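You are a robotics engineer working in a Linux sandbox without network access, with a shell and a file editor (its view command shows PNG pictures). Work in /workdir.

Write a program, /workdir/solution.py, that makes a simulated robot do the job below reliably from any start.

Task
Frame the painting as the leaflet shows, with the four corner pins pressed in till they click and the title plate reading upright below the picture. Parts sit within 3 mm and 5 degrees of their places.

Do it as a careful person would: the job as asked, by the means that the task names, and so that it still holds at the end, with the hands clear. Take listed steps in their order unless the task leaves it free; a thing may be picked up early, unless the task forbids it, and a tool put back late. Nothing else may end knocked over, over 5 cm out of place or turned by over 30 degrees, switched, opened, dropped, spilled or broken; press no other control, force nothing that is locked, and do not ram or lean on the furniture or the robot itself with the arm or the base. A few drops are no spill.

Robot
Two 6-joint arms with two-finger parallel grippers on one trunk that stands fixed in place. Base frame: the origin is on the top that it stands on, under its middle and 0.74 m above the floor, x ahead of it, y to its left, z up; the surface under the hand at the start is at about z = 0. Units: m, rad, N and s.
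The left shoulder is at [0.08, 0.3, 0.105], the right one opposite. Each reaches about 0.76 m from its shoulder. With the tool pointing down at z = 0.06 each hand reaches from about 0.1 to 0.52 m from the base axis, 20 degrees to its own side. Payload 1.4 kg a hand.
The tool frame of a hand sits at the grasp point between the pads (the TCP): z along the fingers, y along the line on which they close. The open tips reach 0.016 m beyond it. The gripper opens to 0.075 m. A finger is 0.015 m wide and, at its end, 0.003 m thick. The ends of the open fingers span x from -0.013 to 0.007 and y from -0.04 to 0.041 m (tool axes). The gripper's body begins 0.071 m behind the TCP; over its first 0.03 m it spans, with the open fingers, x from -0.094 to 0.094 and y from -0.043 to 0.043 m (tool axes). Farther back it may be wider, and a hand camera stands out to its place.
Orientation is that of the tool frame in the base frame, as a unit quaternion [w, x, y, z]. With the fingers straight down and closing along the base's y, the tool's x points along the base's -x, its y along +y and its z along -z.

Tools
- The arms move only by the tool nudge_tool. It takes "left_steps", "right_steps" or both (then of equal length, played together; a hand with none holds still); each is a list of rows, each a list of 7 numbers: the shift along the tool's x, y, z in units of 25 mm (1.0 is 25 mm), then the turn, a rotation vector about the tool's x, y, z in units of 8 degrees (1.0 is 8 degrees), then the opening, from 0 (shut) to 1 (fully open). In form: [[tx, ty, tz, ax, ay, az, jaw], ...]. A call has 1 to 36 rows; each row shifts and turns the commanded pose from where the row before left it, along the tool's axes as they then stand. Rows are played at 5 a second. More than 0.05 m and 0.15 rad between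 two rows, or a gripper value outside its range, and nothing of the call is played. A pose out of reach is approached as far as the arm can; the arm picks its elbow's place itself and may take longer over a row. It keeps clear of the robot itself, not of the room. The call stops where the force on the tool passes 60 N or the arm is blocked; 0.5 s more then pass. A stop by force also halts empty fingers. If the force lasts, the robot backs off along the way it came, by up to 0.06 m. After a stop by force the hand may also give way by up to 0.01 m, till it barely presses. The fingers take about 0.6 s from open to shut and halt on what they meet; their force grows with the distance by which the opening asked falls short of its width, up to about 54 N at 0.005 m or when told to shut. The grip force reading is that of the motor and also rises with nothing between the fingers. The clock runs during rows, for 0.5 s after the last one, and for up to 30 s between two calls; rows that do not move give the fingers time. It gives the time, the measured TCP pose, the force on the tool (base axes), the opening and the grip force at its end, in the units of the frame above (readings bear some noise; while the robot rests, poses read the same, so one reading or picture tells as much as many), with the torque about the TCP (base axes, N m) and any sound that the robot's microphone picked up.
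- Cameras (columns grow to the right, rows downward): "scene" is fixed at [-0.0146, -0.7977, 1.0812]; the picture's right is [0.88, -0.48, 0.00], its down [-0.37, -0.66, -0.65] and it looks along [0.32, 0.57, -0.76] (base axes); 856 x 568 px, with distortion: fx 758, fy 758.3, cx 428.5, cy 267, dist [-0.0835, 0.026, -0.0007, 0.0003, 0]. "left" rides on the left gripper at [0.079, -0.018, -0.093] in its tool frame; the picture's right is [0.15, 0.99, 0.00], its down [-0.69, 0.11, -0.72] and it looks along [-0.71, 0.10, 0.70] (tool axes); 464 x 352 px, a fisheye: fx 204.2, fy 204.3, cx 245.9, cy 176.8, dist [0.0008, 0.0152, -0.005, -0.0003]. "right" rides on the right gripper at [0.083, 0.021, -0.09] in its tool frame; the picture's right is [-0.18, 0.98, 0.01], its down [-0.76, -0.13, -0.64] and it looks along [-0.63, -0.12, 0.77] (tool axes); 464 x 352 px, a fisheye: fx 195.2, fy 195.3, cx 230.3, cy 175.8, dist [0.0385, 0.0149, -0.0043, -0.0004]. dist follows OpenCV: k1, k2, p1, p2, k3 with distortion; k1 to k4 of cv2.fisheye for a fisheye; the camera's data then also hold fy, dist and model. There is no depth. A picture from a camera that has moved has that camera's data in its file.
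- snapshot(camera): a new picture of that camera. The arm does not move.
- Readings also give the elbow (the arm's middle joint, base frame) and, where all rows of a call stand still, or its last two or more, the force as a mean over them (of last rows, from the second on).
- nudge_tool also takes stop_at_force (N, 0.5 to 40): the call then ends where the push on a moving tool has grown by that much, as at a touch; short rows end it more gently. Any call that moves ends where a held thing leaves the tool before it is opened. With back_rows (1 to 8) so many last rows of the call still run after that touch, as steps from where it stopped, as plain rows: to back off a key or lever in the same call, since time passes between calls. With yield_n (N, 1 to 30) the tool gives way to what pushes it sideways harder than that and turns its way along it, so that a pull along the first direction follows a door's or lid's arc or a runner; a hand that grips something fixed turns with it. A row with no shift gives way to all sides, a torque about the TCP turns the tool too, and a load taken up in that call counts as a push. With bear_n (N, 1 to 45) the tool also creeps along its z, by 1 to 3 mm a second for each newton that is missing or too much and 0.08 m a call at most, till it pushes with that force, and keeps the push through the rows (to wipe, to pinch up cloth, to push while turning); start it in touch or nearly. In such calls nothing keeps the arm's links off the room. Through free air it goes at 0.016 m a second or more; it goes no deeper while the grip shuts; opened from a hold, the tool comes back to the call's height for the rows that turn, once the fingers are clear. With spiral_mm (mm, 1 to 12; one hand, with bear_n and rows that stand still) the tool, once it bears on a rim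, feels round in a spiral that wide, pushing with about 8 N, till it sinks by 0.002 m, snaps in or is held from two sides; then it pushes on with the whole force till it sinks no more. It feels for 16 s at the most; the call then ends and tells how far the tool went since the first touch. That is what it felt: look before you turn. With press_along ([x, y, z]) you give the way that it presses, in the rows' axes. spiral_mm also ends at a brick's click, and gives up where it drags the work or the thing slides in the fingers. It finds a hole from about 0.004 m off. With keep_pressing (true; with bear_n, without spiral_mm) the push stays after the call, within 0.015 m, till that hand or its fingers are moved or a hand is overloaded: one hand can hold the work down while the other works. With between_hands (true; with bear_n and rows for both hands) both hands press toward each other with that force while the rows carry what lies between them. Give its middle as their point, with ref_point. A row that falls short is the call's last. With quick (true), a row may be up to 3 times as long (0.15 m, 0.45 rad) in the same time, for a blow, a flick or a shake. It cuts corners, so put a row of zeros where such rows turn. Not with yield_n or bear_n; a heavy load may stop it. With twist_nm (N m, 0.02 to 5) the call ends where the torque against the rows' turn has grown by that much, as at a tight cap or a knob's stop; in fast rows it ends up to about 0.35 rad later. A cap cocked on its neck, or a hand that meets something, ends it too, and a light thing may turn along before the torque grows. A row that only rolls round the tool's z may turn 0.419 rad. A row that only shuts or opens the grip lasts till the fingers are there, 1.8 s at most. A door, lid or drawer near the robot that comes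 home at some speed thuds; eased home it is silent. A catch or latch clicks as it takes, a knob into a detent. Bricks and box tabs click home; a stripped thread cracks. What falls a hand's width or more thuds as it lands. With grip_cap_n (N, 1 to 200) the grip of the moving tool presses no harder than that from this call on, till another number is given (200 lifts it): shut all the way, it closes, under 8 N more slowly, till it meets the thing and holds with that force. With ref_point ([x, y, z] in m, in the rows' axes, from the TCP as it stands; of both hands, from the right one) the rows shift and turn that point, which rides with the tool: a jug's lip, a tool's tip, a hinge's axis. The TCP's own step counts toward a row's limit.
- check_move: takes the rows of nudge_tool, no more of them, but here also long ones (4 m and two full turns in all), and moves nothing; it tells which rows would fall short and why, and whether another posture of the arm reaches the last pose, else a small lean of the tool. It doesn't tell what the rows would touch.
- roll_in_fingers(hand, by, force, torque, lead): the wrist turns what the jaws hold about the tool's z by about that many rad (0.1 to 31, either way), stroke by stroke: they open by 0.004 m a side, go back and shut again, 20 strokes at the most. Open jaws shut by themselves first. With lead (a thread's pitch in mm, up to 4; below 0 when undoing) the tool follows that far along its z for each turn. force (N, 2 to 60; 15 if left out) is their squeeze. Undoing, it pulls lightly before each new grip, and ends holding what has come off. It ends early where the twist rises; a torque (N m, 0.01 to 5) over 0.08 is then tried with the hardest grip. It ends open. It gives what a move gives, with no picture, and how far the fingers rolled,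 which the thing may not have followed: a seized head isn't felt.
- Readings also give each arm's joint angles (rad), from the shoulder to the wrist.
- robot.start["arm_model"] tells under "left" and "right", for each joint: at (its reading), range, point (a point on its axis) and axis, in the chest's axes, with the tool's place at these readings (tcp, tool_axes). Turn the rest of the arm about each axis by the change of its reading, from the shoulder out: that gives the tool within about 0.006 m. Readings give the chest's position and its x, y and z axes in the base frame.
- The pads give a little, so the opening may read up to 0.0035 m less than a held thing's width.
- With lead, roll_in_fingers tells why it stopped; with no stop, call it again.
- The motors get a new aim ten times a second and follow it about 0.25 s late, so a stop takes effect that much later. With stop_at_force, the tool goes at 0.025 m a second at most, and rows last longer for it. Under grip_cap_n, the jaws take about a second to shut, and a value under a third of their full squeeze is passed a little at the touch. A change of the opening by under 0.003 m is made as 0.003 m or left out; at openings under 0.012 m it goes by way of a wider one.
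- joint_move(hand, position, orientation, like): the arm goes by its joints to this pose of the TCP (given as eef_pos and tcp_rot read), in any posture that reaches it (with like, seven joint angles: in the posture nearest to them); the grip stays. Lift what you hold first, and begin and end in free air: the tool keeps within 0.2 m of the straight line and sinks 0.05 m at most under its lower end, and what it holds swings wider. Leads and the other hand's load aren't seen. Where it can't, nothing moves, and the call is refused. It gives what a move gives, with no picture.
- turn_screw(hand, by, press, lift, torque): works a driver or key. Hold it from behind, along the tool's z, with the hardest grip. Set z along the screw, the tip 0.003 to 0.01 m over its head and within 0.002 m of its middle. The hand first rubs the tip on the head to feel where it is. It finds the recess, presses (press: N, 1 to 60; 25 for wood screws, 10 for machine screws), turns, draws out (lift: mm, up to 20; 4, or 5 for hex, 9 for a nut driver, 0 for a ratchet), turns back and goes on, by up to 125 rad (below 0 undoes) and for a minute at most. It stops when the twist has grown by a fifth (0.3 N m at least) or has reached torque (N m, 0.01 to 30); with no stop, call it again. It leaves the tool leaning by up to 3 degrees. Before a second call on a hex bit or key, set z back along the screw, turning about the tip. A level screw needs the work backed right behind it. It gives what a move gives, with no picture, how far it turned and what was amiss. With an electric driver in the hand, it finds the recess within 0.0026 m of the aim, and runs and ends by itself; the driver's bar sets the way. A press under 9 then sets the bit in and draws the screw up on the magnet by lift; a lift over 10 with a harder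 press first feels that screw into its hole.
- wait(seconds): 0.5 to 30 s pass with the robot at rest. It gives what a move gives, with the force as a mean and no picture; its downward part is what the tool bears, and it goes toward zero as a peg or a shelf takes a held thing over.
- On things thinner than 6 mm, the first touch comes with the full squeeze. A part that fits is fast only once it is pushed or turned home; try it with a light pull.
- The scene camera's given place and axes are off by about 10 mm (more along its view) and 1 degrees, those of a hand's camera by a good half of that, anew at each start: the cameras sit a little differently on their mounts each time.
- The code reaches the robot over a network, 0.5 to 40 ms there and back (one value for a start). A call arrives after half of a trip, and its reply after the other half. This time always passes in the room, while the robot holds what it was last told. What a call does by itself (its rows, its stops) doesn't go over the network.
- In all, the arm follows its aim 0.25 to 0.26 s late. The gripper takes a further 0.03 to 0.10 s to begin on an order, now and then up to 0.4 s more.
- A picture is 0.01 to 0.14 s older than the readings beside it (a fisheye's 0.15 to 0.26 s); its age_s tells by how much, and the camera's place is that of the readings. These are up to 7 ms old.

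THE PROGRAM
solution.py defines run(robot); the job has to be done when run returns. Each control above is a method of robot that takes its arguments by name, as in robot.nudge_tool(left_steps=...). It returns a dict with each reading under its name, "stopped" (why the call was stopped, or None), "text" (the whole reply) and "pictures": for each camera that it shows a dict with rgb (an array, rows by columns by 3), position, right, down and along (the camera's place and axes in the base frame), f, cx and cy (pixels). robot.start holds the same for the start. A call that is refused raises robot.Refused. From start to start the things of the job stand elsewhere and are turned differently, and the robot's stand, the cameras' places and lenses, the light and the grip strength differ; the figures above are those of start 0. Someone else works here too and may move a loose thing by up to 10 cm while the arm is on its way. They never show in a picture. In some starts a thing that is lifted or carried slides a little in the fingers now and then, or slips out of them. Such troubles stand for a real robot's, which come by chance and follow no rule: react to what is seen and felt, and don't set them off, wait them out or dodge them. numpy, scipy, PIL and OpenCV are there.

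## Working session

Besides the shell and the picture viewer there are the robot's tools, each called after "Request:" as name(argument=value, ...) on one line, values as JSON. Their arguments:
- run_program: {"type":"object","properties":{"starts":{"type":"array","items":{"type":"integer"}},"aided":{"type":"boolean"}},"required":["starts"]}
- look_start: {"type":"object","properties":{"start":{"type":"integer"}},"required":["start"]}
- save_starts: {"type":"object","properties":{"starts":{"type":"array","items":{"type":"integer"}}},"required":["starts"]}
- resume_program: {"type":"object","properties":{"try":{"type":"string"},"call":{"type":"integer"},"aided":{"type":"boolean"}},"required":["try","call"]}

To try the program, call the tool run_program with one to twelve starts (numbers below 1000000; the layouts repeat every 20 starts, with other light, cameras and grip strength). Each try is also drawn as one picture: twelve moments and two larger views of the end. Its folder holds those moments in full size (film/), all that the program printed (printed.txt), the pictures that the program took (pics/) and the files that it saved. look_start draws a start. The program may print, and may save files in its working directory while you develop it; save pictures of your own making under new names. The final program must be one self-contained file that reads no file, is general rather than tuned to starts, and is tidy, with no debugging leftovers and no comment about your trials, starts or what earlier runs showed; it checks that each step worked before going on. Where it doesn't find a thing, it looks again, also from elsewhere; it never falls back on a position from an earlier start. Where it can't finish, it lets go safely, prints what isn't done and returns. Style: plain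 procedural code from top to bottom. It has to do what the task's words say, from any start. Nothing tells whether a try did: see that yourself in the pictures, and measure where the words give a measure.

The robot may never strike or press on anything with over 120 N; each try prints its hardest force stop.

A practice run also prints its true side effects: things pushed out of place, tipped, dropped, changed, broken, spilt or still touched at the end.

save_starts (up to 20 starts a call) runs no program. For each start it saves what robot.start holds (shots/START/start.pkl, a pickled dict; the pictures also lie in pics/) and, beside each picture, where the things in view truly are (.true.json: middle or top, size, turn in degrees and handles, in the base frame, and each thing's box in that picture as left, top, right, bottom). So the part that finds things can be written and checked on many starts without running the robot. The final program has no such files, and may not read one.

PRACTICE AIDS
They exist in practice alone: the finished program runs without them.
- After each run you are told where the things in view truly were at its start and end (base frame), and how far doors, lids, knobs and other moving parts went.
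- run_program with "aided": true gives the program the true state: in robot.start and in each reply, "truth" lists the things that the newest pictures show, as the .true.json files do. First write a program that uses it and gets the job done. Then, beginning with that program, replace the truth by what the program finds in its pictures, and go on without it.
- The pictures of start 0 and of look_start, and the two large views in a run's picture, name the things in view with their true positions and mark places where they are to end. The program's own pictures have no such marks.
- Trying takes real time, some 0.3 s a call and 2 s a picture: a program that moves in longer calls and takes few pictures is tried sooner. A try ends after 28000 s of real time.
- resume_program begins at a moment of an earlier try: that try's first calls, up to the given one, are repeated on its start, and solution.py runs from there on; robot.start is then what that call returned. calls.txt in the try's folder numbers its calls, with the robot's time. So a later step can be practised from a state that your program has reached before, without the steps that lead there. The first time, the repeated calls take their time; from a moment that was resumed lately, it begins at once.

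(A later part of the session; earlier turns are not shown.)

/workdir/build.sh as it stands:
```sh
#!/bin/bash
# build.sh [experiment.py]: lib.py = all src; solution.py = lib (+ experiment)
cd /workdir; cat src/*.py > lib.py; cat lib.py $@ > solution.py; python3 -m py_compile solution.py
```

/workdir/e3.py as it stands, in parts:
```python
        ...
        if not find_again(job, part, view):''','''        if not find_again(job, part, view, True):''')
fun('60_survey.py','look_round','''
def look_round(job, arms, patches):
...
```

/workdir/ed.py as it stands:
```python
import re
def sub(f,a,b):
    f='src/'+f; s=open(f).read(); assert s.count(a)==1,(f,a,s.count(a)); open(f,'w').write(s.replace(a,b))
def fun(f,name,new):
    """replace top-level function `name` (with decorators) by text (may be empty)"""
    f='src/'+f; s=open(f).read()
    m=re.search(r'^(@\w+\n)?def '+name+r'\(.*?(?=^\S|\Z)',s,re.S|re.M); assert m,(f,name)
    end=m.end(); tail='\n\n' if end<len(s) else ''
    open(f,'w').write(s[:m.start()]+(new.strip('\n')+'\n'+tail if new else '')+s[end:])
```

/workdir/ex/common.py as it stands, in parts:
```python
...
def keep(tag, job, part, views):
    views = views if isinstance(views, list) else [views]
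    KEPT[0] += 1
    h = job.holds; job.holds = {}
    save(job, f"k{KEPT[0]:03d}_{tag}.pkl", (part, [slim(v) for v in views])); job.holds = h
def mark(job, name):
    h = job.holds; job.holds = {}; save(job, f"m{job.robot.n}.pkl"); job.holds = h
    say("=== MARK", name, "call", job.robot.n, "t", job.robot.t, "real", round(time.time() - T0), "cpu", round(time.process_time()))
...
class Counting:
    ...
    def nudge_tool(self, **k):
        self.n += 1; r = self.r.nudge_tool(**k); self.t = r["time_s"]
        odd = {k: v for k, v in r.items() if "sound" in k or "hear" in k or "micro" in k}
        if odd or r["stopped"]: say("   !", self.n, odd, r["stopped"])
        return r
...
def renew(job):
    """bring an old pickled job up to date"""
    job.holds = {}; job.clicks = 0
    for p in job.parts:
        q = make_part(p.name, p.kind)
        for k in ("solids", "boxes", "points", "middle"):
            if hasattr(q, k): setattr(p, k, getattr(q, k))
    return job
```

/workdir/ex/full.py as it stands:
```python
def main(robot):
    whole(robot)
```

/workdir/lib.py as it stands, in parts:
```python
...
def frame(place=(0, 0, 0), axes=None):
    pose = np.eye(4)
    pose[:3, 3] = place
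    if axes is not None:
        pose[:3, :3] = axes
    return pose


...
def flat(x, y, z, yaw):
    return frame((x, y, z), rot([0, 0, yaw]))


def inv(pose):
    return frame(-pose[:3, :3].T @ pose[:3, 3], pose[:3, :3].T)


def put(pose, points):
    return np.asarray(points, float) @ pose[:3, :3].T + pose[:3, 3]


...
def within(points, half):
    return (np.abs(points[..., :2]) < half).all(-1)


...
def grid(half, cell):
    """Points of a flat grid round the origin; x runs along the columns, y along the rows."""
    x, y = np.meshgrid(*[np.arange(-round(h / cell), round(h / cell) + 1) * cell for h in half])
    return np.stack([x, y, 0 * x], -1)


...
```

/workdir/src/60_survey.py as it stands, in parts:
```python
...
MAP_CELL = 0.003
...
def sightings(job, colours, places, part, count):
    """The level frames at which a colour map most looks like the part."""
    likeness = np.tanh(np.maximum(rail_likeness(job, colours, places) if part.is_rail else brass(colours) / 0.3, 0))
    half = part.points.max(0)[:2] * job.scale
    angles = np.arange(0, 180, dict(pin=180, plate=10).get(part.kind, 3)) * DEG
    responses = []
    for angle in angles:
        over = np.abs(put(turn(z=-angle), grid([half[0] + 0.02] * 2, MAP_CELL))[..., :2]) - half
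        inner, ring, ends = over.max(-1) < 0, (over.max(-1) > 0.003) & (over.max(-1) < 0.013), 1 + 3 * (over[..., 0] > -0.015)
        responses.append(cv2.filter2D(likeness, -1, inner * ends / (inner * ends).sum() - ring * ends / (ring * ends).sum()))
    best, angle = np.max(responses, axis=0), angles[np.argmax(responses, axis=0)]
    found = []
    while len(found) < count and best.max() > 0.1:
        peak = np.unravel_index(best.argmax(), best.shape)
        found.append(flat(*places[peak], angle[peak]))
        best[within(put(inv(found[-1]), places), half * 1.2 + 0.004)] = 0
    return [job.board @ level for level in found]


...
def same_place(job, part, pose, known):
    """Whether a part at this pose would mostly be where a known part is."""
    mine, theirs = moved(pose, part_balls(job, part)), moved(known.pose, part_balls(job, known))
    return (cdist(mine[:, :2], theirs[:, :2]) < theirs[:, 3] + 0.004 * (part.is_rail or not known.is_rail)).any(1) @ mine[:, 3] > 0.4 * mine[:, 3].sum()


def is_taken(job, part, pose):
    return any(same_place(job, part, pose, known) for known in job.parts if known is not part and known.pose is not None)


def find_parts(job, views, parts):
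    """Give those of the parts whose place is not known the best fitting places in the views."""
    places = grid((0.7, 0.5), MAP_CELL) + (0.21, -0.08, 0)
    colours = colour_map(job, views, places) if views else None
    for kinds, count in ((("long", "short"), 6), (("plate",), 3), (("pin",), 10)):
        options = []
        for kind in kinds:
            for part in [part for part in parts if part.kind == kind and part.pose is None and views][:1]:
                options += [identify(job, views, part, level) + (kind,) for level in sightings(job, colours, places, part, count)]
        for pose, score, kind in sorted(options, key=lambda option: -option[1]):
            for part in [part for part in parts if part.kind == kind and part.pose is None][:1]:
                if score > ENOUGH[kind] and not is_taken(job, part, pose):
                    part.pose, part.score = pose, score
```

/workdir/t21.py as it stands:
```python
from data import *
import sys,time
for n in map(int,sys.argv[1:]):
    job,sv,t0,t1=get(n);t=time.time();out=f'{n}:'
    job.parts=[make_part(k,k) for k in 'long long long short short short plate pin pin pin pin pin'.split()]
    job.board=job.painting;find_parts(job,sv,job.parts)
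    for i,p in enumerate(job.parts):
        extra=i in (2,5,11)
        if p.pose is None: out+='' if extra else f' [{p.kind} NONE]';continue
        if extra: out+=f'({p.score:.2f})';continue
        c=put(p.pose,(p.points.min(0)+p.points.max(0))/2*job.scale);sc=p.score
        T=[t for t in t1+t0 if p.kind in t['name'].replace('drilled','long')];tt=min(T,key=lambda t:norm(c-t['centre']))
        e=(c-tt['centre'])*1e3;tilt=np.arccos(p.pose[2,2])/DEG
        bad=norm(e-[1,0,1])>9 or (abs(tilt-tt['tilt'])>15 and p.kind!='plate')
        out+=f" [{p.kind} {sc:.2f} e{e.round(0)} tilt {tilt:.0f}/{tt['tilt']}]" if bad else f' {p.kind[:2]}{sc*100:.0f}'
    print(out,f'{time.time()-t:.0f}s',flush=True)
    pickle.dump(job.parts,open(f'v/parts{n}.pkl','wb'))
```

View /workdir/v/a.png

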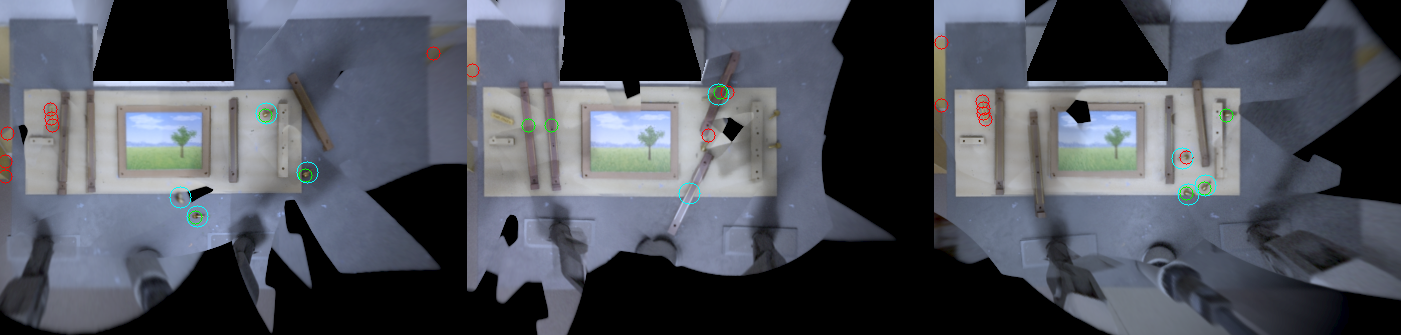

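```bash
cd /workdir && cat > e4.py <<'E'
from ed import *
sub('60_survey.py','grid((0.7, 0.5), MAP_CELL) + (0.21, -0.08, 0)','grid((0.64, 0.49), MAP_CELL) + (0.16, -0.07, 0)')
sub('60_survey.py','''        found.append(flat(*places[peak], angle[peak]))
        best[within(put(inv(found[-1]), places), half * 1.2 + 0.004)] = 0
    return [job.board @ level for level in found]''','''        level = flat(*places[peak], angle[peak])
        best[within(put(inv(level), places), half * 1.2 + 0.004)] = 0
        if not is_taken(job, part, job.board @ level):
            found.append(job.board @ level)
    return found''')
fun('60_survey.py','is_taken','''
def is_taken(job, part, pose):
    """Whether another part is known to be at this place; small parts can lie on the frame."""
    others = [known for known in job.parts if known is not part and known.pose is not None]
    return any(same_place(job, part, pose, known) for known in others if part.is_rail or not (known.is_rail and known.done))
''')
E
python3 e4.py; python3 - <<'E'
s=open('/workdir/ex/common.py').read()
s=s.replace('''if "sound" in k or "hear" in k or "micro" in k}''','''if "hear" in k or "reach" in k}''')
s=s.replace('''    job.holds = {}; job.clicks = 0
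''','''    job.holds = {}
    for a in job.arms: a.snags = getattr(a, "snags", [])
    for p in job.parts: p.tries = getattr(p, "tries", 0)
''')
open('/workdir/ex/common.py','w').write(s)
E
./build.sh ex/common.py ex/full.py; python3 t21.py 10 14 19
```

```text
10: lo69 lo65 sh88 sh83 pl85 pi90 pi90 pi86 [pin NONE] 12s
14: lo80 lo79 sh72 sh62 pl85 pi83 pi82 pi81 [pin NONE] 16s
19: lo84 lo79 sh82 [short NONE] pl83 pi90 pi86 pi85 pi81(0.76) 13s
```

Request:
run_program(starts=[22,33,24,25], aided=true)

```text
start 22: the program ran to its end; ended at 1767 s after 948 calls; force stops 0; side effects: none; picture: runs/049_start22/film.png
truly, at the start (base frame, m): drilled frame rail middle [0.421, 0.276, 0.012], turned 174.0 degrees; long frame rail middle [0.412, 0.228, 0.012], turned 170.0 degrees; short frame rail middle [0.232, -0.174, 0.012], turned -9.0 degrees; short frame rail middle [0.365, -0.277, 0.012], turned 175.0 degrees; title plate middle [0.316, 0.34, 0.011], turned -10.0 degrees; corner pin middle [0.22, -0.387, 0.011], turned 140.0 degrees; corner pin middle [0.42, -0.403, 0.011], turned -23.0 degrees; corner pin middle [0.445, -0.323, 0.011], turned 137.0 degrees; corner pin middle [0.235, -0.348, 0.011], turned 42.0 degrees; framing board middle [0.392, -0.001, 0.015], turned -96.0 degrees; mounted painting middle [0.392, -0.001, 0.009], turned -96.0 degrees; framing leaflet middle [0.66, -0.031, 0.122], turned -96.0 degrees
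truly, at the end (base frame, m): drilled frame rail middle [0.378, 0.014, 0.02], turned 73.0 degrees; long frame rail middle [0.56, -0.041, 0.02], turned 73.0 degrees; short frame rail middle [0.505, 0.104, 0.02], turned -17.0 degrees; short frame rail middle [0.433, -0.131, 0.02], turned 163.0 degrees; title plate middle [0.361, 0.327, 0.011], turned -12.0 degrees; corner pin middle [0.414, 0.132, 0.024], turned 113.0 degrees; corner pin middle [0.596, 0.076, 0.029], turned -165.0 degrees; corner pin middle [0.526, -0.378, 0.011], turned 46.0 degrees; corner pin middle [0.238, -0.374, 0.011], turned 130.0 degrees; framing board middle [0.429, -0.015, 0.015], turned -97.0 degrees
Stopped because no hand can press on the corner pin. Not in place: title plate, corner pin, corner pin, corner pin.

start 33: the program ran to its end; ended at 3358 s after 1517 calls; force stops 0; side effects: none; picture: runs/049_start33/film.png
truly, at the start (base frame, m): drilled frame rail middle [0.41, 0.274, 0.004], turned 172.0 degrees; long frame rail middle [0.396, 0.23, 0.004], turned 174.0 degrees; short frame rail middle [0.357, -0.191, 0.004], turned 173.0 degrees; short frame rail middle [0.31, -0.305, 0.004], turned -8.0 degrees; title plate middle [0.381, 0.383, 0.003], turned -88.0 degrees; corner pin middle [0.5, -0.408, -0.001], turned -171.0 degrees; corner pin middle [0.259, -0.43, -0.001], turned 154.0 degrees; corner pin middle [0.212, -0.359, 0.003], turned 134.0 degrees; corner pin middle [0.46, -0.342, 0.003], turned -39.0 degrees; framing board middle [0.387, -0.006, 0.007], turned -97.0 degrees; mounted painting middle [0.387, -0.006, 0.001], turned -97.0 degrees; framing leaflet middle [0.652, -0.03, 0.119], turned -96.0 degrees
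truly, at the end (base frame, m): drilled frame rail middle [0.312, -0.001, 0.012], turned 78.0 degrees; long frame rail middle [0.5, -0.042, 0.012], turned 78.0 degrees; short frame rail middle [0.432, 0.1, 0.012], turned 167.0 degrees; short frame rail middle [0.379, -0.142, 0.012], turned -12.0 degrees; title plate middle [0.313, -0.001, 0.021], turned -102.0 degrees; corner pin middle [0.526, 0.08, 0.015], turned 122.0 degrees; corner pin middle [0.339, 0.121, 0.015], turned -152.0 degrees; corner pin middle [0.473, -0.163, 0.016], turned -4.0 degrees; corner pin middle [0.285, -0.121, 0.015], turned -107.0 degrees; framing board middle [0.389, -0.008, 0.007], turned -97.0 degrees; mounted painting middle [0.406, -0.021, 0.001], turned -102.0 degrees
Stopped because the title plate lies where no hand can get at it. Not in place: title plate.

start 24: the program ran to its end; ended at 2260 s after 939 calls; force stops 0; side effects: none; picture: runs/049_start24/film.png
truly, at the start (base frame, m): drilled frame rail middle [0.346, 0.382, 0.009], turned -179.0 degrees; long frame rail middle [0.274, 0.312, 0.009], turned 2.0 degrees; short frame rail middle [0.316, -0.114, 0.009], turned -179.0 degrees; short frame rail middle [0.506, -0.178, 0.009], turned 19.0 degrees; title plate middle [0.42, 0.47, 0.009], turned 26.0 degrees; corner pin middle [0.367, -0.222, 0.009], turned -17.0 degrees; corner pin middle [0.379, -0.321, 0.005], turned 38.0 degrees; corner pin middle [0.231, -0.336, 0.005], turned -165.0 degrees; corner pin middle [0.506, -0.297, 0.009], turned 13.0 degrees; mounted painting middle [0.355, 0.106, 0.007], turned -87.0 degrees; framing board middle [0.355, 0.106, 0.013], turned -87.0 degrees; framing leaflet middle [0.618, 0.121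, 0.122], turned -87.0 degrees
truly, at the end (base frame, m): drilled frame rail middle [0.263, 0.098, 0.018], turned 94.0 degrees; long frame rail middle [0.456, 0.11, 0.018], turned -87.0 degrees; short frame rail middle [0.352, 0.229, 0.018], turned -176.0 degrees; short frame rail middle [0.367, -0.021, 0.018], turned 4.0 degrees; title plate middle [0.263, 0.099, 0.027], turned -87.0 degrees; corner pin middle [0.448, 0.235, 0.022], turned 89.0 degrees; corner pin middle [0.464, -0.015, 0.022], turned 134.0 degrees; corner pin middle [0.254, 0.223, 0.021], turned -128.0 degrees; corner pin middle [0.27, -0.027, 0.021], turned -60.0 degrees; mounted painting middle [0.359, 0.104, 0.007], turned -86.0 degrees; framing board middle [0.356, 0.106, 0.013], turned -87.0 degrees; framing leaflet middle [0.618, 0.121, 0.122], turned -87.0 degrees

start 25: the program ran to its end; ended at 1857 s after 854 calls; force stops 0; side effects: none; picture: runs/049_start25/film.png
truly, at the start (base frame, m): drilled frame rail middle [0.3, 0.179, 0.003], turned 5.0 degrees; long frame rail middle [0.343, 0.25, 0.003], turned 12.0 degrees; short frame rail middle [0.472, -0.287, 0.003], turned 175.0 degrees; short frame rail middle [0.503, -0.354, 0.003], turned -173.0 degrees; title plate middle [0.289, 0.341, 0.003], turned -109.0 degrees; corner pin middle [0.416, -0.448, 0.003], turned 28.0 degrees; corner pin middle [0.239, -0.371, -0.001], turned -153.0 degrees; corner pin middle [0.544, -0.42, 0.003], turned -90.0 degrees; corner pin middle [0.349, -0.38, 0.003], turned -39.0 degrees; framing board middle [0.379, -0.043, 0.007], turned -84.0 degrees; mounted painting middle [0.379, -0.043, 0.001], turned -84.0 degrees; framing leaflet middle [0.641,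 -0.017, 0.113], turned -84.0 degrees
truly, at the end (base frame, m): drilled frame rail middle [0.283, -0.053, 0.012], turned -84.0 degrees; long frame rail middle [0.479, -0.034, 0.012], turned -84.0 degrees; short frame rail middle [0.394, -0.171, 0.012], turned -174.0 degrees; short frame rail middle [0.368, 0.083, 0.012], turned -174.0 degrees; title plate middle [0.283, -0.053, 0.021], turned -84.0 degrees; corner pin middle [0.269, 0.073, 0.016], turned -115.0 degrees; corner pin middle [0.466, 0.093, 0.015], turned 165.0 degrees; corner pin middle [0.296, -0.181, 0.015], turned 112.0 degrees; corner pin middle [0.492, -0.161, 0.015], turned 153.0 degrees; framing board middle [0.38, -0.043, 0.007], turned -84.0 degrees; mounted painting middle [0.381, -0.044, 0.001], turned -84.0 degrees
```

```bash
cd /workdir; cat > st.sh <<'E'
for d in runs/$1_start*; do echo "== $d"; grep -E "MARK|TROUBLE|Error|^   ! .*(reach|stopped)" $d/out.txt | sed -E 's/=== MARK //; s/ real.*//; s/ call /@/' | cut -c1-150 | tr '\n' ';'; echo; cat $d/printed.txt; done
E
bash st.sh 049
```

```text
== runs/049_start22
calibrate@43 t 87.0;find_all@66 t 150.3;clear_the_way@66 t 150.3;sort_long_rails@71 t 177.8;build_frame@243 t 533.0;TROUBLE a corner pin does not click in;set_pin@426 t 864.1;set_pin@440 t 887.0;TROUBLE a corner pin does not click in;set_pin@660 t 1292.7;TROUBLE a corner pin does not click in;set_pin@835 t 1580.0;TROUBLE no hand can press on the corner pin;set_pin@873 t 1639.8;TROUBLE no hand can press on the corner pin;set_pin@911 t 1701.3;TROUBLE no hand can press on the corner pin;set_pin@945 t 1757.0;TROUBLE no hand can press on the corner pin;set_pin@945 t 1757.0;TROUBLE no hand can press on the corner pin;set_pin@945 t 1757.0;TROUBLE no hand can press on the corner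 pin;set_pin@945 t 1757.0;TROUBLE no hand can press on the corner pin;set_pin@945 t 1757.0;withdraw@948 t 1766.9;
Stopped because no hand can press on the corner pin. Not in place: title plate, corner pin, corner pin, corner pin.
== runs/049_start24
calibrate@43 t 86.4;find_all@66 t 144.4;clear_the_way@66 t 144.4;sort_long_rails@70 t 168.5;TROUBLE the short rail does not drop into the notches;build_frame@218 t 481.4;TROUBLE the long rail does not lie as it should;build_frame@242 t 542.7;build_frame@403 t 897.3;set_pin@457 t 998.8;TROUBLE the corner pin could not be picked up;set_pin@543 t 1286.4;TROUBLE the corner pin could not be picked up;set_pin@623 t 1602.7;set_pin@723 t 1828.3;set_pin@781 t 1927.6;set_pin@890 t 2167.3;set_plate@936 t 2252.5;withdraw@939 t 2260.2;
== runs/049_start25
calibrate@43 t 85.3;find_all@67 t 155.2;clear_the_way@67 t 155.2;sort_long_rails@71 t 186.0;build_frame@243 t 528.2;set_pin@300 t 625.9;set_pin@361 t 730.6;set_pin@455 t 939.6;TROUBLE the corner pin could not be picked up;set_pin@597 t 1351.5;set_pin@755 t 1671.6;TROUBLE the title plate does not sit upright in its holes;set_plate@804 t 1772.2;set_plate@851 t 1849.2;withdraw@854 t 1856.6;
== runs/049_start33
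calibrate@43 t 81.2;find_all@65 t 138.8;clear_the_way@65 t 138.8;sort_long_rails@69 t 160.5;TROUBLE the long rail does not lie along the canvas;build_frame@129 t 281.6;TROUBLE the short rail does not drop into the notches;build_frame@314 t 651.1;TROUBLE the long rail does not lie along the canvas;build_frame@338 t 718.0;build_frame@495 t 1047.0;set_pin@624 t 1306.6;TROUBLE a corner pin does not click in;set_pin@847 t 1733.6;set_pin@867 t 1769.3;set_pin@948 t 1904.3;   ! 977 {} stopped in row 3 (right hand): the arm was blocked (hand on the robot's body); the commanded pose is now the measured one;TROUBLE the right arm was held up: stopped in row 3 (right hand): the arm was blocked (hand on the robot's body); the commanded pose is now the measur;set_pin@977 t 1978.6;set_pin@1149 t 2308.9;TROUBLE the title plate does not sit upright in its holes;set_plate@1198 t 2413.7;TROUBLE the title plate lies where no hand can get at it;set_plate@1261 t 2592.9;TROUBLE the title plate lies where no hand can get at it;set_plate@1266 t 2615.7;TROUBLE the title plate lies where no hand can get at it;set_plate@1272 t 2644.7;TROUBLE the title plate lies where no hand can get at it;set_plate@1307 t 2746.3;TROUBLE the title plate lies where no hand can get at it;set_plate@1340 t 2845.6;TROUBLE the title plate lies where no hand can get at it;set_plate@1371 t 2926.5;TROUBLE the title plate lies where no hand can get at it;set_plate@1473 t 3234.8;TROUBLE the title plate lies where no hand can get at it;set_plate@1514 t 3347.9;withdraw@1517 t 3357.5;
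Stopped because the title plate lies where no hand can get at it. Not in place: title plate.
```

```bash
cd /workdir; sed -n '/call 243/,/call 660/p' runs/049_start22/out.txt | grep -v -E "opening|in hand" | sed -E 's/ +/ /g' | cut -c1-400 | head -48
```

```text
=== MARK build_frame call 243 t 533.0 real 512 cpu 61
plan corner pin [ 0.407 -0.13 -0.001] (4.9, False)
take corner pin right score 0.86 [-0.42 1.56 -0. ] [-0.01 -0. -2.03] cost 4.9 [ 0. -0. -1.]
plan corner pin [ 0.508 -0.139 -0.005] (3.7, True)
take corner pin right score 0.9 [ 1.78 -1.65 1.36] [-0.24 -0.01 0.33] cost 3.7 [ 0.47 0.36 -0.81]
 view right True [[-0.3, -0.1, 0.5]] [13. -5. 4.] view left True [[-0.2, 0.4, 1.0]] [-13. -14. 10.] sight 0.89 [ 2.24 -1.08 30.13] [ 0.56 -0.85 0.2 ] change [ 1.1 0. -0.18] [ 0.11 -0.28 -0.31]
 dip 5 [-0.5 0. 1.4] 0.4 0 ->[-1.4 0.5 1.7] 2[-0.3 -0. -1.6] 2[-0.4 0.1 -4.6] 1[-1.1 1.6 -6.6] 4[-2.1 0.6 -7.7] 7[-3. 0.6 -9.3] 8[-5.7 2.6 -9.7] 9 T paint [-3. -3. -3.] corne [-4. 1. 25.] y42 t10
 T paint [-3. -3. -3.] corne [-6. 3. 28.] y39 t18
 press left 0.3 [ 0.04 0.23 10.45] [-1.23 0.28 -0. ] [ 0. 0. -1.] 0.0105 0.014[0 0 0] 13[ 0 0 -1] 20[-1 -2 -3] 26[-2 -3 -5] 27[-1 -4 -9] 28[ -2 -4 -12] 29[ -2 -5 -14] 34[ -1 -6 -16] 40[ -3 -6 -17] 42[ -3 -6 -18] 48 T paint [ 1. 0. -1.] corne [ 3. 4. 27.] y35 t23
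 seat corner pin 0.64 [ 1.31 7.61 14.16] [-6.49 1.75 -0. ]
 press left 0.78 [ 3.8 7.56 13.46] [ -8.69 4.48 -14.92] [ 0. 0. -1.] 0.004 0.0156[-1 -5 -2] 6[-1 -7 -4] 11[-1 -7 -4] 19[ 0 -8 -6] 24[-1 -8 -8] 31[ -1 -10 -9] 37[ -1 -10 -10] 43[ 0 -10 -11] 52 T paint [-0. -4. -0.] corne [ 4. -2. 27.] y37 t20
 seat corner pin 0.54 [ 4.6 -1.84 15.5 ] [3.11 5.2 0.02]
 press left 0.78 [ 5.5 -3.72 13.48] [ 5.79 10.55 -15.02] [ 0. 0. -1.] 0.004 0.0146[-2 -1 -2] 7[-4 0 -4] 10[-4 -1 -4] 19[-3 -2 -6] 24[-4 -3 -8] 27[ -4 -4 -10] 33[ -4 -5 -11] 40[ -4 -5 -12] 48 T paint [-1. -2. -1.] corne [ 1. -2. 23.] y39 t6
 seat corner pin 0.9 [ 0.69 -1.92 9.3 ] [1.47 0.4 0.01]
 press left 0.85 [ 0.26 -2.26 8.62] [ 2.51 0.98 -14.99] [ 0. 0. -1.] 0.004 0.0144[ 0 1 -2] 5[ 1 0 -4] 14[ 1 0 -4] 22[ 0 -2 -8] 25[ 0 -3 -10] 32[ 1 -4 -10] 41[ 0 -3 -11] 49 T paint [-1. -2. -0.] corne [ 1. -2. 20.] y40 t4
 seat corner pin 0.9 [ 0.72 -0.73 7.12] [0.88 1.15 0.01]
 press left 0.82 [ 0.47 -1.12 5.69] [ 2.73 0.85 -14.97] [ 0. 0. -1.] 0.004 0.0143[-1 0 0] 9[-1 0 -2] 17[-1 0 -5] 21[-2 -2 -6] 25[-2 -4 -9] 30[ -2 -4 -10] 34[ -1 -3 -11] 41[ -2 -4 -11] 48 T paint [ 0. 0. -1.] corne [ 1. -2. 16.] y40 t1
 seat corner pin 0.87 [ 0.52 -0. 2.02] [ 0.38 1.18 -0.02]
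TROUBLE a corner pin does not click in
=== MARK set_pin call 426 t 864.1 real 955 cpu 85
 press left 0.8 [ 0.76 -0.27 5.41] [ 1.33 4.06 -0. ] [ 0. 0. -1.] 0.0105 0.0142[ 0 -1 -1] 11 ! 436 {'heard': 'snap'} None
[ 1 -1 -4] 12 T paint [-1. -2. -1.] corne [-1. -0. 13.] y41 t1
=== MARK set_pin call 440 t 887.0 real 976 cpu 86
 not at its place corner pin 0.37
plan corner pin [ 0.378 0.002 -0.001] (9.5, False)
take corner pin right score 0.85 [1.15 0.06 0.51] [-0.35 -0. 0.69] cost 9.5 [ 0.16 0.37 -0.91]
plan corner pin [-0.007 -0.224 -0.005] (4.2, True)
take corner pin left score 0.76 [-1.45 -0.28 0.46] [0.48 0.02 0.66] cost 4.2 [-0.36 -0.47 -0.81]
 view left True [] [-4. 1. 16.] view right True [[3.7, -1.4, -1.4]] [ -5. -20. 9.] view right True [[1.0, 1.4, -0.3]] [20. -2. 11.] sight 0.69 [-1.36 -1.68 33.71] [0.55 4.76 0.14] change [ 3.18 -1.88 -0.85] [0.08 4.67 0.2 ]
 dip 8 [0.4 0.5 1.7] 0.4 0 ->[0.4 0.1 0. ] 1[-0.6 0.2 -1.7] 1[ 0.3 -0. -4.2] 2[ 0.3 0.1 -6.9] 3[ 1.7 -0.1 -7.1] 5[ 1.9 -0.1 -8.1] 5[ 1.2 0.2 -9.2] 6[ 1.6 0.3 -9.7] 8[ 2.5 0. -10.3] 9 T paint [-2. -2. -2.] corne [-1. -0. 13.] y41 t0 | corne [-3. 0. 26.] y11 t13
 T paint [-2. -2. -2.] corne [-1. -0. 13.] y41 t0 | corne [-3. 1. 28.] y11 t16
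 press left 0.34 [-0.17 0.33 12.43] [-1.8 -1.04 0. ] [ 0.34 -0.04 -0.94] 0.0105 0.0144[1 1 0] 5[ 0 0 -4] 6[ 0 0 -7] 8[-1 0 -8] 14[ 0 -1 -9] 18[ 0 -1 -11] 23[ -1 -1 -11] 27[ -1 -1 -15] 27[ -1 -2 -18] 32[ -1 -2 -18] 36[ -1 -2 -20] 39[ -2 -2 -21] 45[ -1 -2 -21] 48 T paint [ 1. -1. -0.] corne [-0. -1. 13.] y41 t0 | corne [ 1. 0. 21.] y11 t1
 seat corner pin 0.87 [-0.33 -0.29 8.03] [-0.16 0.78 0.01]
 press left 0.76 [0.1 0.58 7.06] [ 3.62 -2.29 -179.92] [ 0.14 0.11 -0.98] 0.004 0.0142[-1 0 -1] 5[-2 0 -3] 10[-2 0 -4] 13[-2 0 -5] 14[-2 0 -5] 21[-3 1 -6] 24[-3 0 -8] 26[ -3 -1 -11] 26[ -4 -2 -13] 28[ -4 -1 -14] 32[ -4 0 -14] 35[ -5 0 -15] 39[ -5 0 -16] 41[ -5 0 -17] 44[ -5 1 -17] 47 T paint [ 5. 1. -1.] corne [-1. 0. 13.] y41 t0 | corne [ 1. 0. 19.] y12 t5
 seat corner pin 0.9 [-1.62 -0.25 6.16] [ 0.2 -1.64 0.01]
 press left 0.82 [1.6 0.16 5.9 ] [ -1.85 0.26 -179.98] [ 0.21 -0.27 -0.94] 0.004 0.0146[ 0 1 -1] 9[ 0 1 -2] 12[-1 1 -3] 16[-1 1 -3] 20[-1 1 -4] 24[ 0 0 -7] 27[ 0 -2 -11] 28[ 0 -1 -12] 31[ 0 -2 -13] 37[ 0 -1 -14] 42[ -1 -1 -15] 49 T paint [ 1. -1. -1.] corne [-1. -1. 13.] y41 t0 | corne [-0. -0. 20.] y11 t2
 seat corner pin 0.88 [ 0.07 -0.06 7.16] [ 0.14 -0.25 0. ]
 press left 0.79 [-0.08 0.59 6.28] [ 0.27 5.92 179.9 ] [ 0.14 0.11 -0.98] 0.004 0.0142[-1 0 -1] 5[-2 0 -3] 9[-1 0 -3] 13[-2 0 -4] 15[-2 0 -6] 17[-2 1 -7] 23[-2 1 -7] 25[ -3 -1 -11] 26[ -3 -1 -14] 28[ -3 0 -14] 30[ -4 0 -15] 33[ -4 0 -16] 37[ -4 1 -16] 40[ -5 1 -17] 41[ -6 1 -18] 45 T paint [ 6. 1. -2.] corne [-0. -0. 13.] y41 t0 | corne [ 1. 0. 19.] y12 t4
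 seat corner pin 0.86 [-0.88 -0.21 6.19] [-0.1 -0.76 0. ]
 press left 0.84 [0.97 0.23 5.97] [ -2.53 -0.32 -179.98] [ 0.21 -0.27 -0.94] 0.004 0.0144[0 0 0] 10[ 0 0 -1] 14[ 1 1 -2] 17[ 0 1 -3] 21[ 0 1 -4] 24[ 0 0 -6] 27[ 0 -1 -10] 27[ 0 -1 -11] 31[ 1 -1 -13] 37[ 1 -1 -14] 42[ 1 -1 -15] 42[ 1 -1 -15] 53 T paint [-0. -2. -1.] corne [-0. -0. 13.] y41 t1 | corne [-0. 1. 19.] y13 t5
 seat corner pin 0.88 [-1.78 -1.58 5.05] [ 0.08 -0.47 0.02]
TROUBLE a corner pin does not click in
=== MARK set_pin call 660 t 1292.7 real 1445 cpu 107
```

```bash
cd /workdir && for n in 24 25 33; do echo == $n; grep -E "dip|press|seat|snap|^\[" runs/049_start$n/out.txt | sed -E 's/ +/ /g; s/T paint [^]]*\]//; s/corne \[[^]]* 1[23]\.\] y[-0-9]+ t[0-9]+( \|)?//g; s/\[ /[/g' | python3 -c "
import sys,re
for l in sys.stdin:
    l=l.strip()
    if l.startswith('press'):
        m=re.match(r'press (\w)\w+ (\S+) \[.*?\] \[.*?\] (\[.*?\]) (\S+) ([\d.]+)(.*)',l); st=re.findall(r'\[-?\d+ -?\d+ (-?\d+)\] (-?\d+)',m[6])
        print('  P',m[1],m[3],m[4],m[5],' '.join(a+':'+b for a,b in st),re.sub(r'.*\] -?\d+ (?=[!c t])','',m[6])[-40:] if not 'snap' in l else 'SNAP')
    elif l.startswith('dip'):
        st=re.findall(r'\[(\S+) (\S+) (\S+) ?\] (-?\d+)',l.split('->')[1]); print('D',' '.join(f'{float(c):.0f}:{d}' for a,b,c,d in st),st[-1][:2],l[-30:])
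    elif l.startswith('seat title'): print(l)
"; done
```

```text
== 24
D 0:2 -2:2 -6:2 -8:3 -12:4 ('-0.5', '-0.2')  4  corne [-0. 0. 22.] y-42 t1
  P l [0. 0. -1.] 0.0105 0.0145 -1:4 -6:7 SNAP
D 1:2 -2:2 -4:1 -9:1 -11:2 ('0.1', '0.6') 2  corne [-2. 2. 27.] y-6 t1 |
  P l [0. 0. -1.] 0.0105 0.0146 -2:3 -5:3 -8:5 -10:6 -12:11 -13:19 -14:23 -16:29 -19:28 -20:33 -21:37 -21:44 -22:47  corne [-1. -0. 16.] y-5 t0 |
  P l [0. 0. -1.] 0.004 0.0144  SNAP
D -1:2 -4:2 -6:3 -9:3 -12:4 ('-0.6', '-0.5')  4    corne [1. 0. 20.] y26 t0
  P r [0. 0. -1.] 0.0105 0.0145 -1:5 -4:7 SNAP
D -0:1 -3:1 -6:2 -8:2 -11:2 -14:3 ('0.9', '0.9') 3   corne [1. 1. 24.] y41 t1 |
  P l [0.23 -0.35 -0.91] 0.0105 0.0146 -2:3 -7:5 -8:8 -10:13 -11:16 -11:20 -13:25 -14:27 -18:28 -21:31 -22:34 -22:40 -23:42 -24:49   corne [0. -0. 15.] y40 t0 |
  P r [0.28 0.19 -0.94] 0.004 0.0145 -1:4 SNAP
D 1:2 -2:2 -5:2 -9:5 -9:16 ('-0.', '-0.5')  16  title [-1. 0. 18.] y-1 t0
seat title plate 0.79 [-0.92 0.13 0.6 ] [-2.73 0.51 -0.44]
== 25
D -0:2 -4:2 -4:2 -7:4 -8:7 -10:5 ('-2.4', '3.2')  5  corne [-1. 1. 23.] y-32 t5
  P l [0. 0. -1.] 0.0105 0.015 -3:3 -5:6 -7:12 -11:9 SNAP
D -1:1 -2:1 -5:1 -6:1 -7:4 -10:3 -12:6 ('1.5', '0.8') 6   corne [-1. 0. 24.] y-21 t0
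  P l [-0.01 -0.09 -1. ] 0.0105 0.0148 0:9 -3:8 -5:12 -6:16 -7:18 SNAP
D 0:2 -2:1 -4:2 -8:4 -12:3 ('0.5', '-0.7') 3    corne [0. -1. 23.] y16 t1
  P r [0. 0. -1.] 0.0105 0.0148 -3:8 -6:7 SNAP
D -0:2 -2:2 -5:2 -9:2 -12:2 ('0.3', '0.3')      corne [1. 0. 28.] y-36 t1
  P r [0.14 0.1 -0.98] 0.0105 0.015 -5:6 -9:3 -10:8 -11:12 -12:17 -13:21 -14:25 -17:28 -20:29 -22:33 -22:38 -23:42 -24:46     corne [0. 0. 21.] y-34 t0
  P r [0. 0. -1.] 0.004 0.0148 -1:9 -2:12 -4:16 -7:15 -8:21 -10:24 -12:26 -15:28 -16:31 -17:35 -17:41 -18:44 -19:48     corne [1. -0. 15.] y-33 t1
  P r [0.14 0.1 -0.98] 0.004 0.0146 -1:9 SNAP
D 1:2 -1:3 -4:2 -6:2 -7:7 -8:15 ('-0.2', '-0.3') ] 15  title [0. -0. 18.] y0 t0
seat title plate 0.4 [-0.07 0.1 0.07] [-1.43 -0.13 0.18]
D 1:1 -2:2 -4:2 -6:2 -9:7 -9:15 ('0.2', '-0.5')  15  title [-0. -0. 18.] y0 t0
seat title plate 0.54 [-0.82 0.64 0.2 ] [-0.95 0.15 0. ]
== 33
D -0:2 -2:2 -5:2 -7:5 -7:7 -8:8 ('-3.6', '1.9') ] 8  corne [-2. 1. 26.] y39 t4
  P l [0. 0. -1.] 0.0105 0.0156 -1:7 -6:7 -8:12 -9:18 -11:22 -13:28 -16:30 -16:36 -17:44 -18:52  corne [-1. -1. 16.] y40 t1
  P l [0. 0. -1.] 0.004 0.0148 0:14 -3:15 SNAP
D 0:1 -2:2 -5:2 -6:3 -7:4 -7:5 -8:8 -9:15 ('1.8', '-0.')   corne [-1. -1. 27.] y39 t3 |
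  P l [0.34 0.04 -0.94] 0.0105 0.0148 -3:7 -5:6 -9:10 -10:15 -10:19 -12:24 -12:26 -16:26 -18:30 -20:33 -20:38 -21:43 -22:47  corne [-0. 2. 21.] y38 t1 |
  P l [0.03 -0.26 -0.97] 0.004 0.015 1:7 -1:11 -2:12 -3:19 -4:22 -5:25 -7:26 -11:27 -10:29 -12:33 -13:36 -13:39 -14:36 -14:40 -14:40 -13:41 -14:41 -14:42 -14:43 -15:44 -16:44 -15:44  corne [1. 4. 19.] y42 t7 |
  P l [0.42 0.03 -0.91] 0.004 0.015 0:8 0:12 -1:17 -2:18 -3:24 -5:27 -9:27 -10:30 -11:34 -12:39 -13:43 -14:48  corne [-0. -0. 19.] y41 t4 |
  P l [0.02 -0.26 -0.97] 0.004 0.0148 0:8 0:11 -1:14 -3:18 -3:18 -5:21 -5:25 -8:27 -11:26 -12:29 -13:32 -14:34 -14:37 -15:39 -15:42 -16:45 -15:46  corne [1. 4. 18.] y43 t1 |
  P l [0.42 0.02 -0.91] 0.004 0.015 -1:7 -2:13 -3:17 -3:20 -4:26 -7:27 -12:29 -12:32 -13:37 -15:45 -15:45  corne [-1. 1. 18.] y44 t1 |
  P l [0.02 -0.42 -0.91] 0.0105 0.0148 -2:5 -2:9 -2:12 -3:15 -3:17 -4:20 SNAP
D 1:2 1:3 1:4 0:5 -0:6 -0:6 -1:7 -1:8 -1:9 ('-1.8', '-0.')     corne [-2. -1. 34.] y-7 t6
D -0:1 -3:2 -5:2 -7:4 -8:5 -9:7 -12:7 ('-1.2', '-2.1') 7    corne [-0. 0. 22.] y-6 t1
  P r [0. 0. -1.] 0.0105 0.0148 0:7 -3:13 -4:19 SNAP
D -0:2 -3:2 -5:3 -7:4 -8:8 -9:10 ('-3.8', '3.')     corne [-2. 3. 27.] y5 t3 |
  P r [0. 0. -1.] 0.0105 0.016 -2:6 -3:10 -4:15 -6:16 -9:21 -11:22 -12:26 -15:27 -18:28 -21:30 -22:35 -22:38 -24:47    corne [2. 0. 17.] y7 t1 |
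  P r [0.15 0.09 -0.98] 0.004 0.0148 -1:8 -2:15 -3:16 -5:18 -7:23 -8:26 -12:28 -14:33 -14:37 -15:42 -16:47 3[2 -4 -14] 37[2 -3 -15] 42[2 -3 -16] 47
  P r [0. 0. -1.] 0.004 0.0148 0:9 SNAP
D 2:1 0:1 -3:1 -5:2 -7:10 ('-0.7', '-0.3') ] 10  title [1. -2. 19.] y0 t1
seat title plate 0.44 [0.7 -3.71 3.71] [3.26 0.83 0.03]
```

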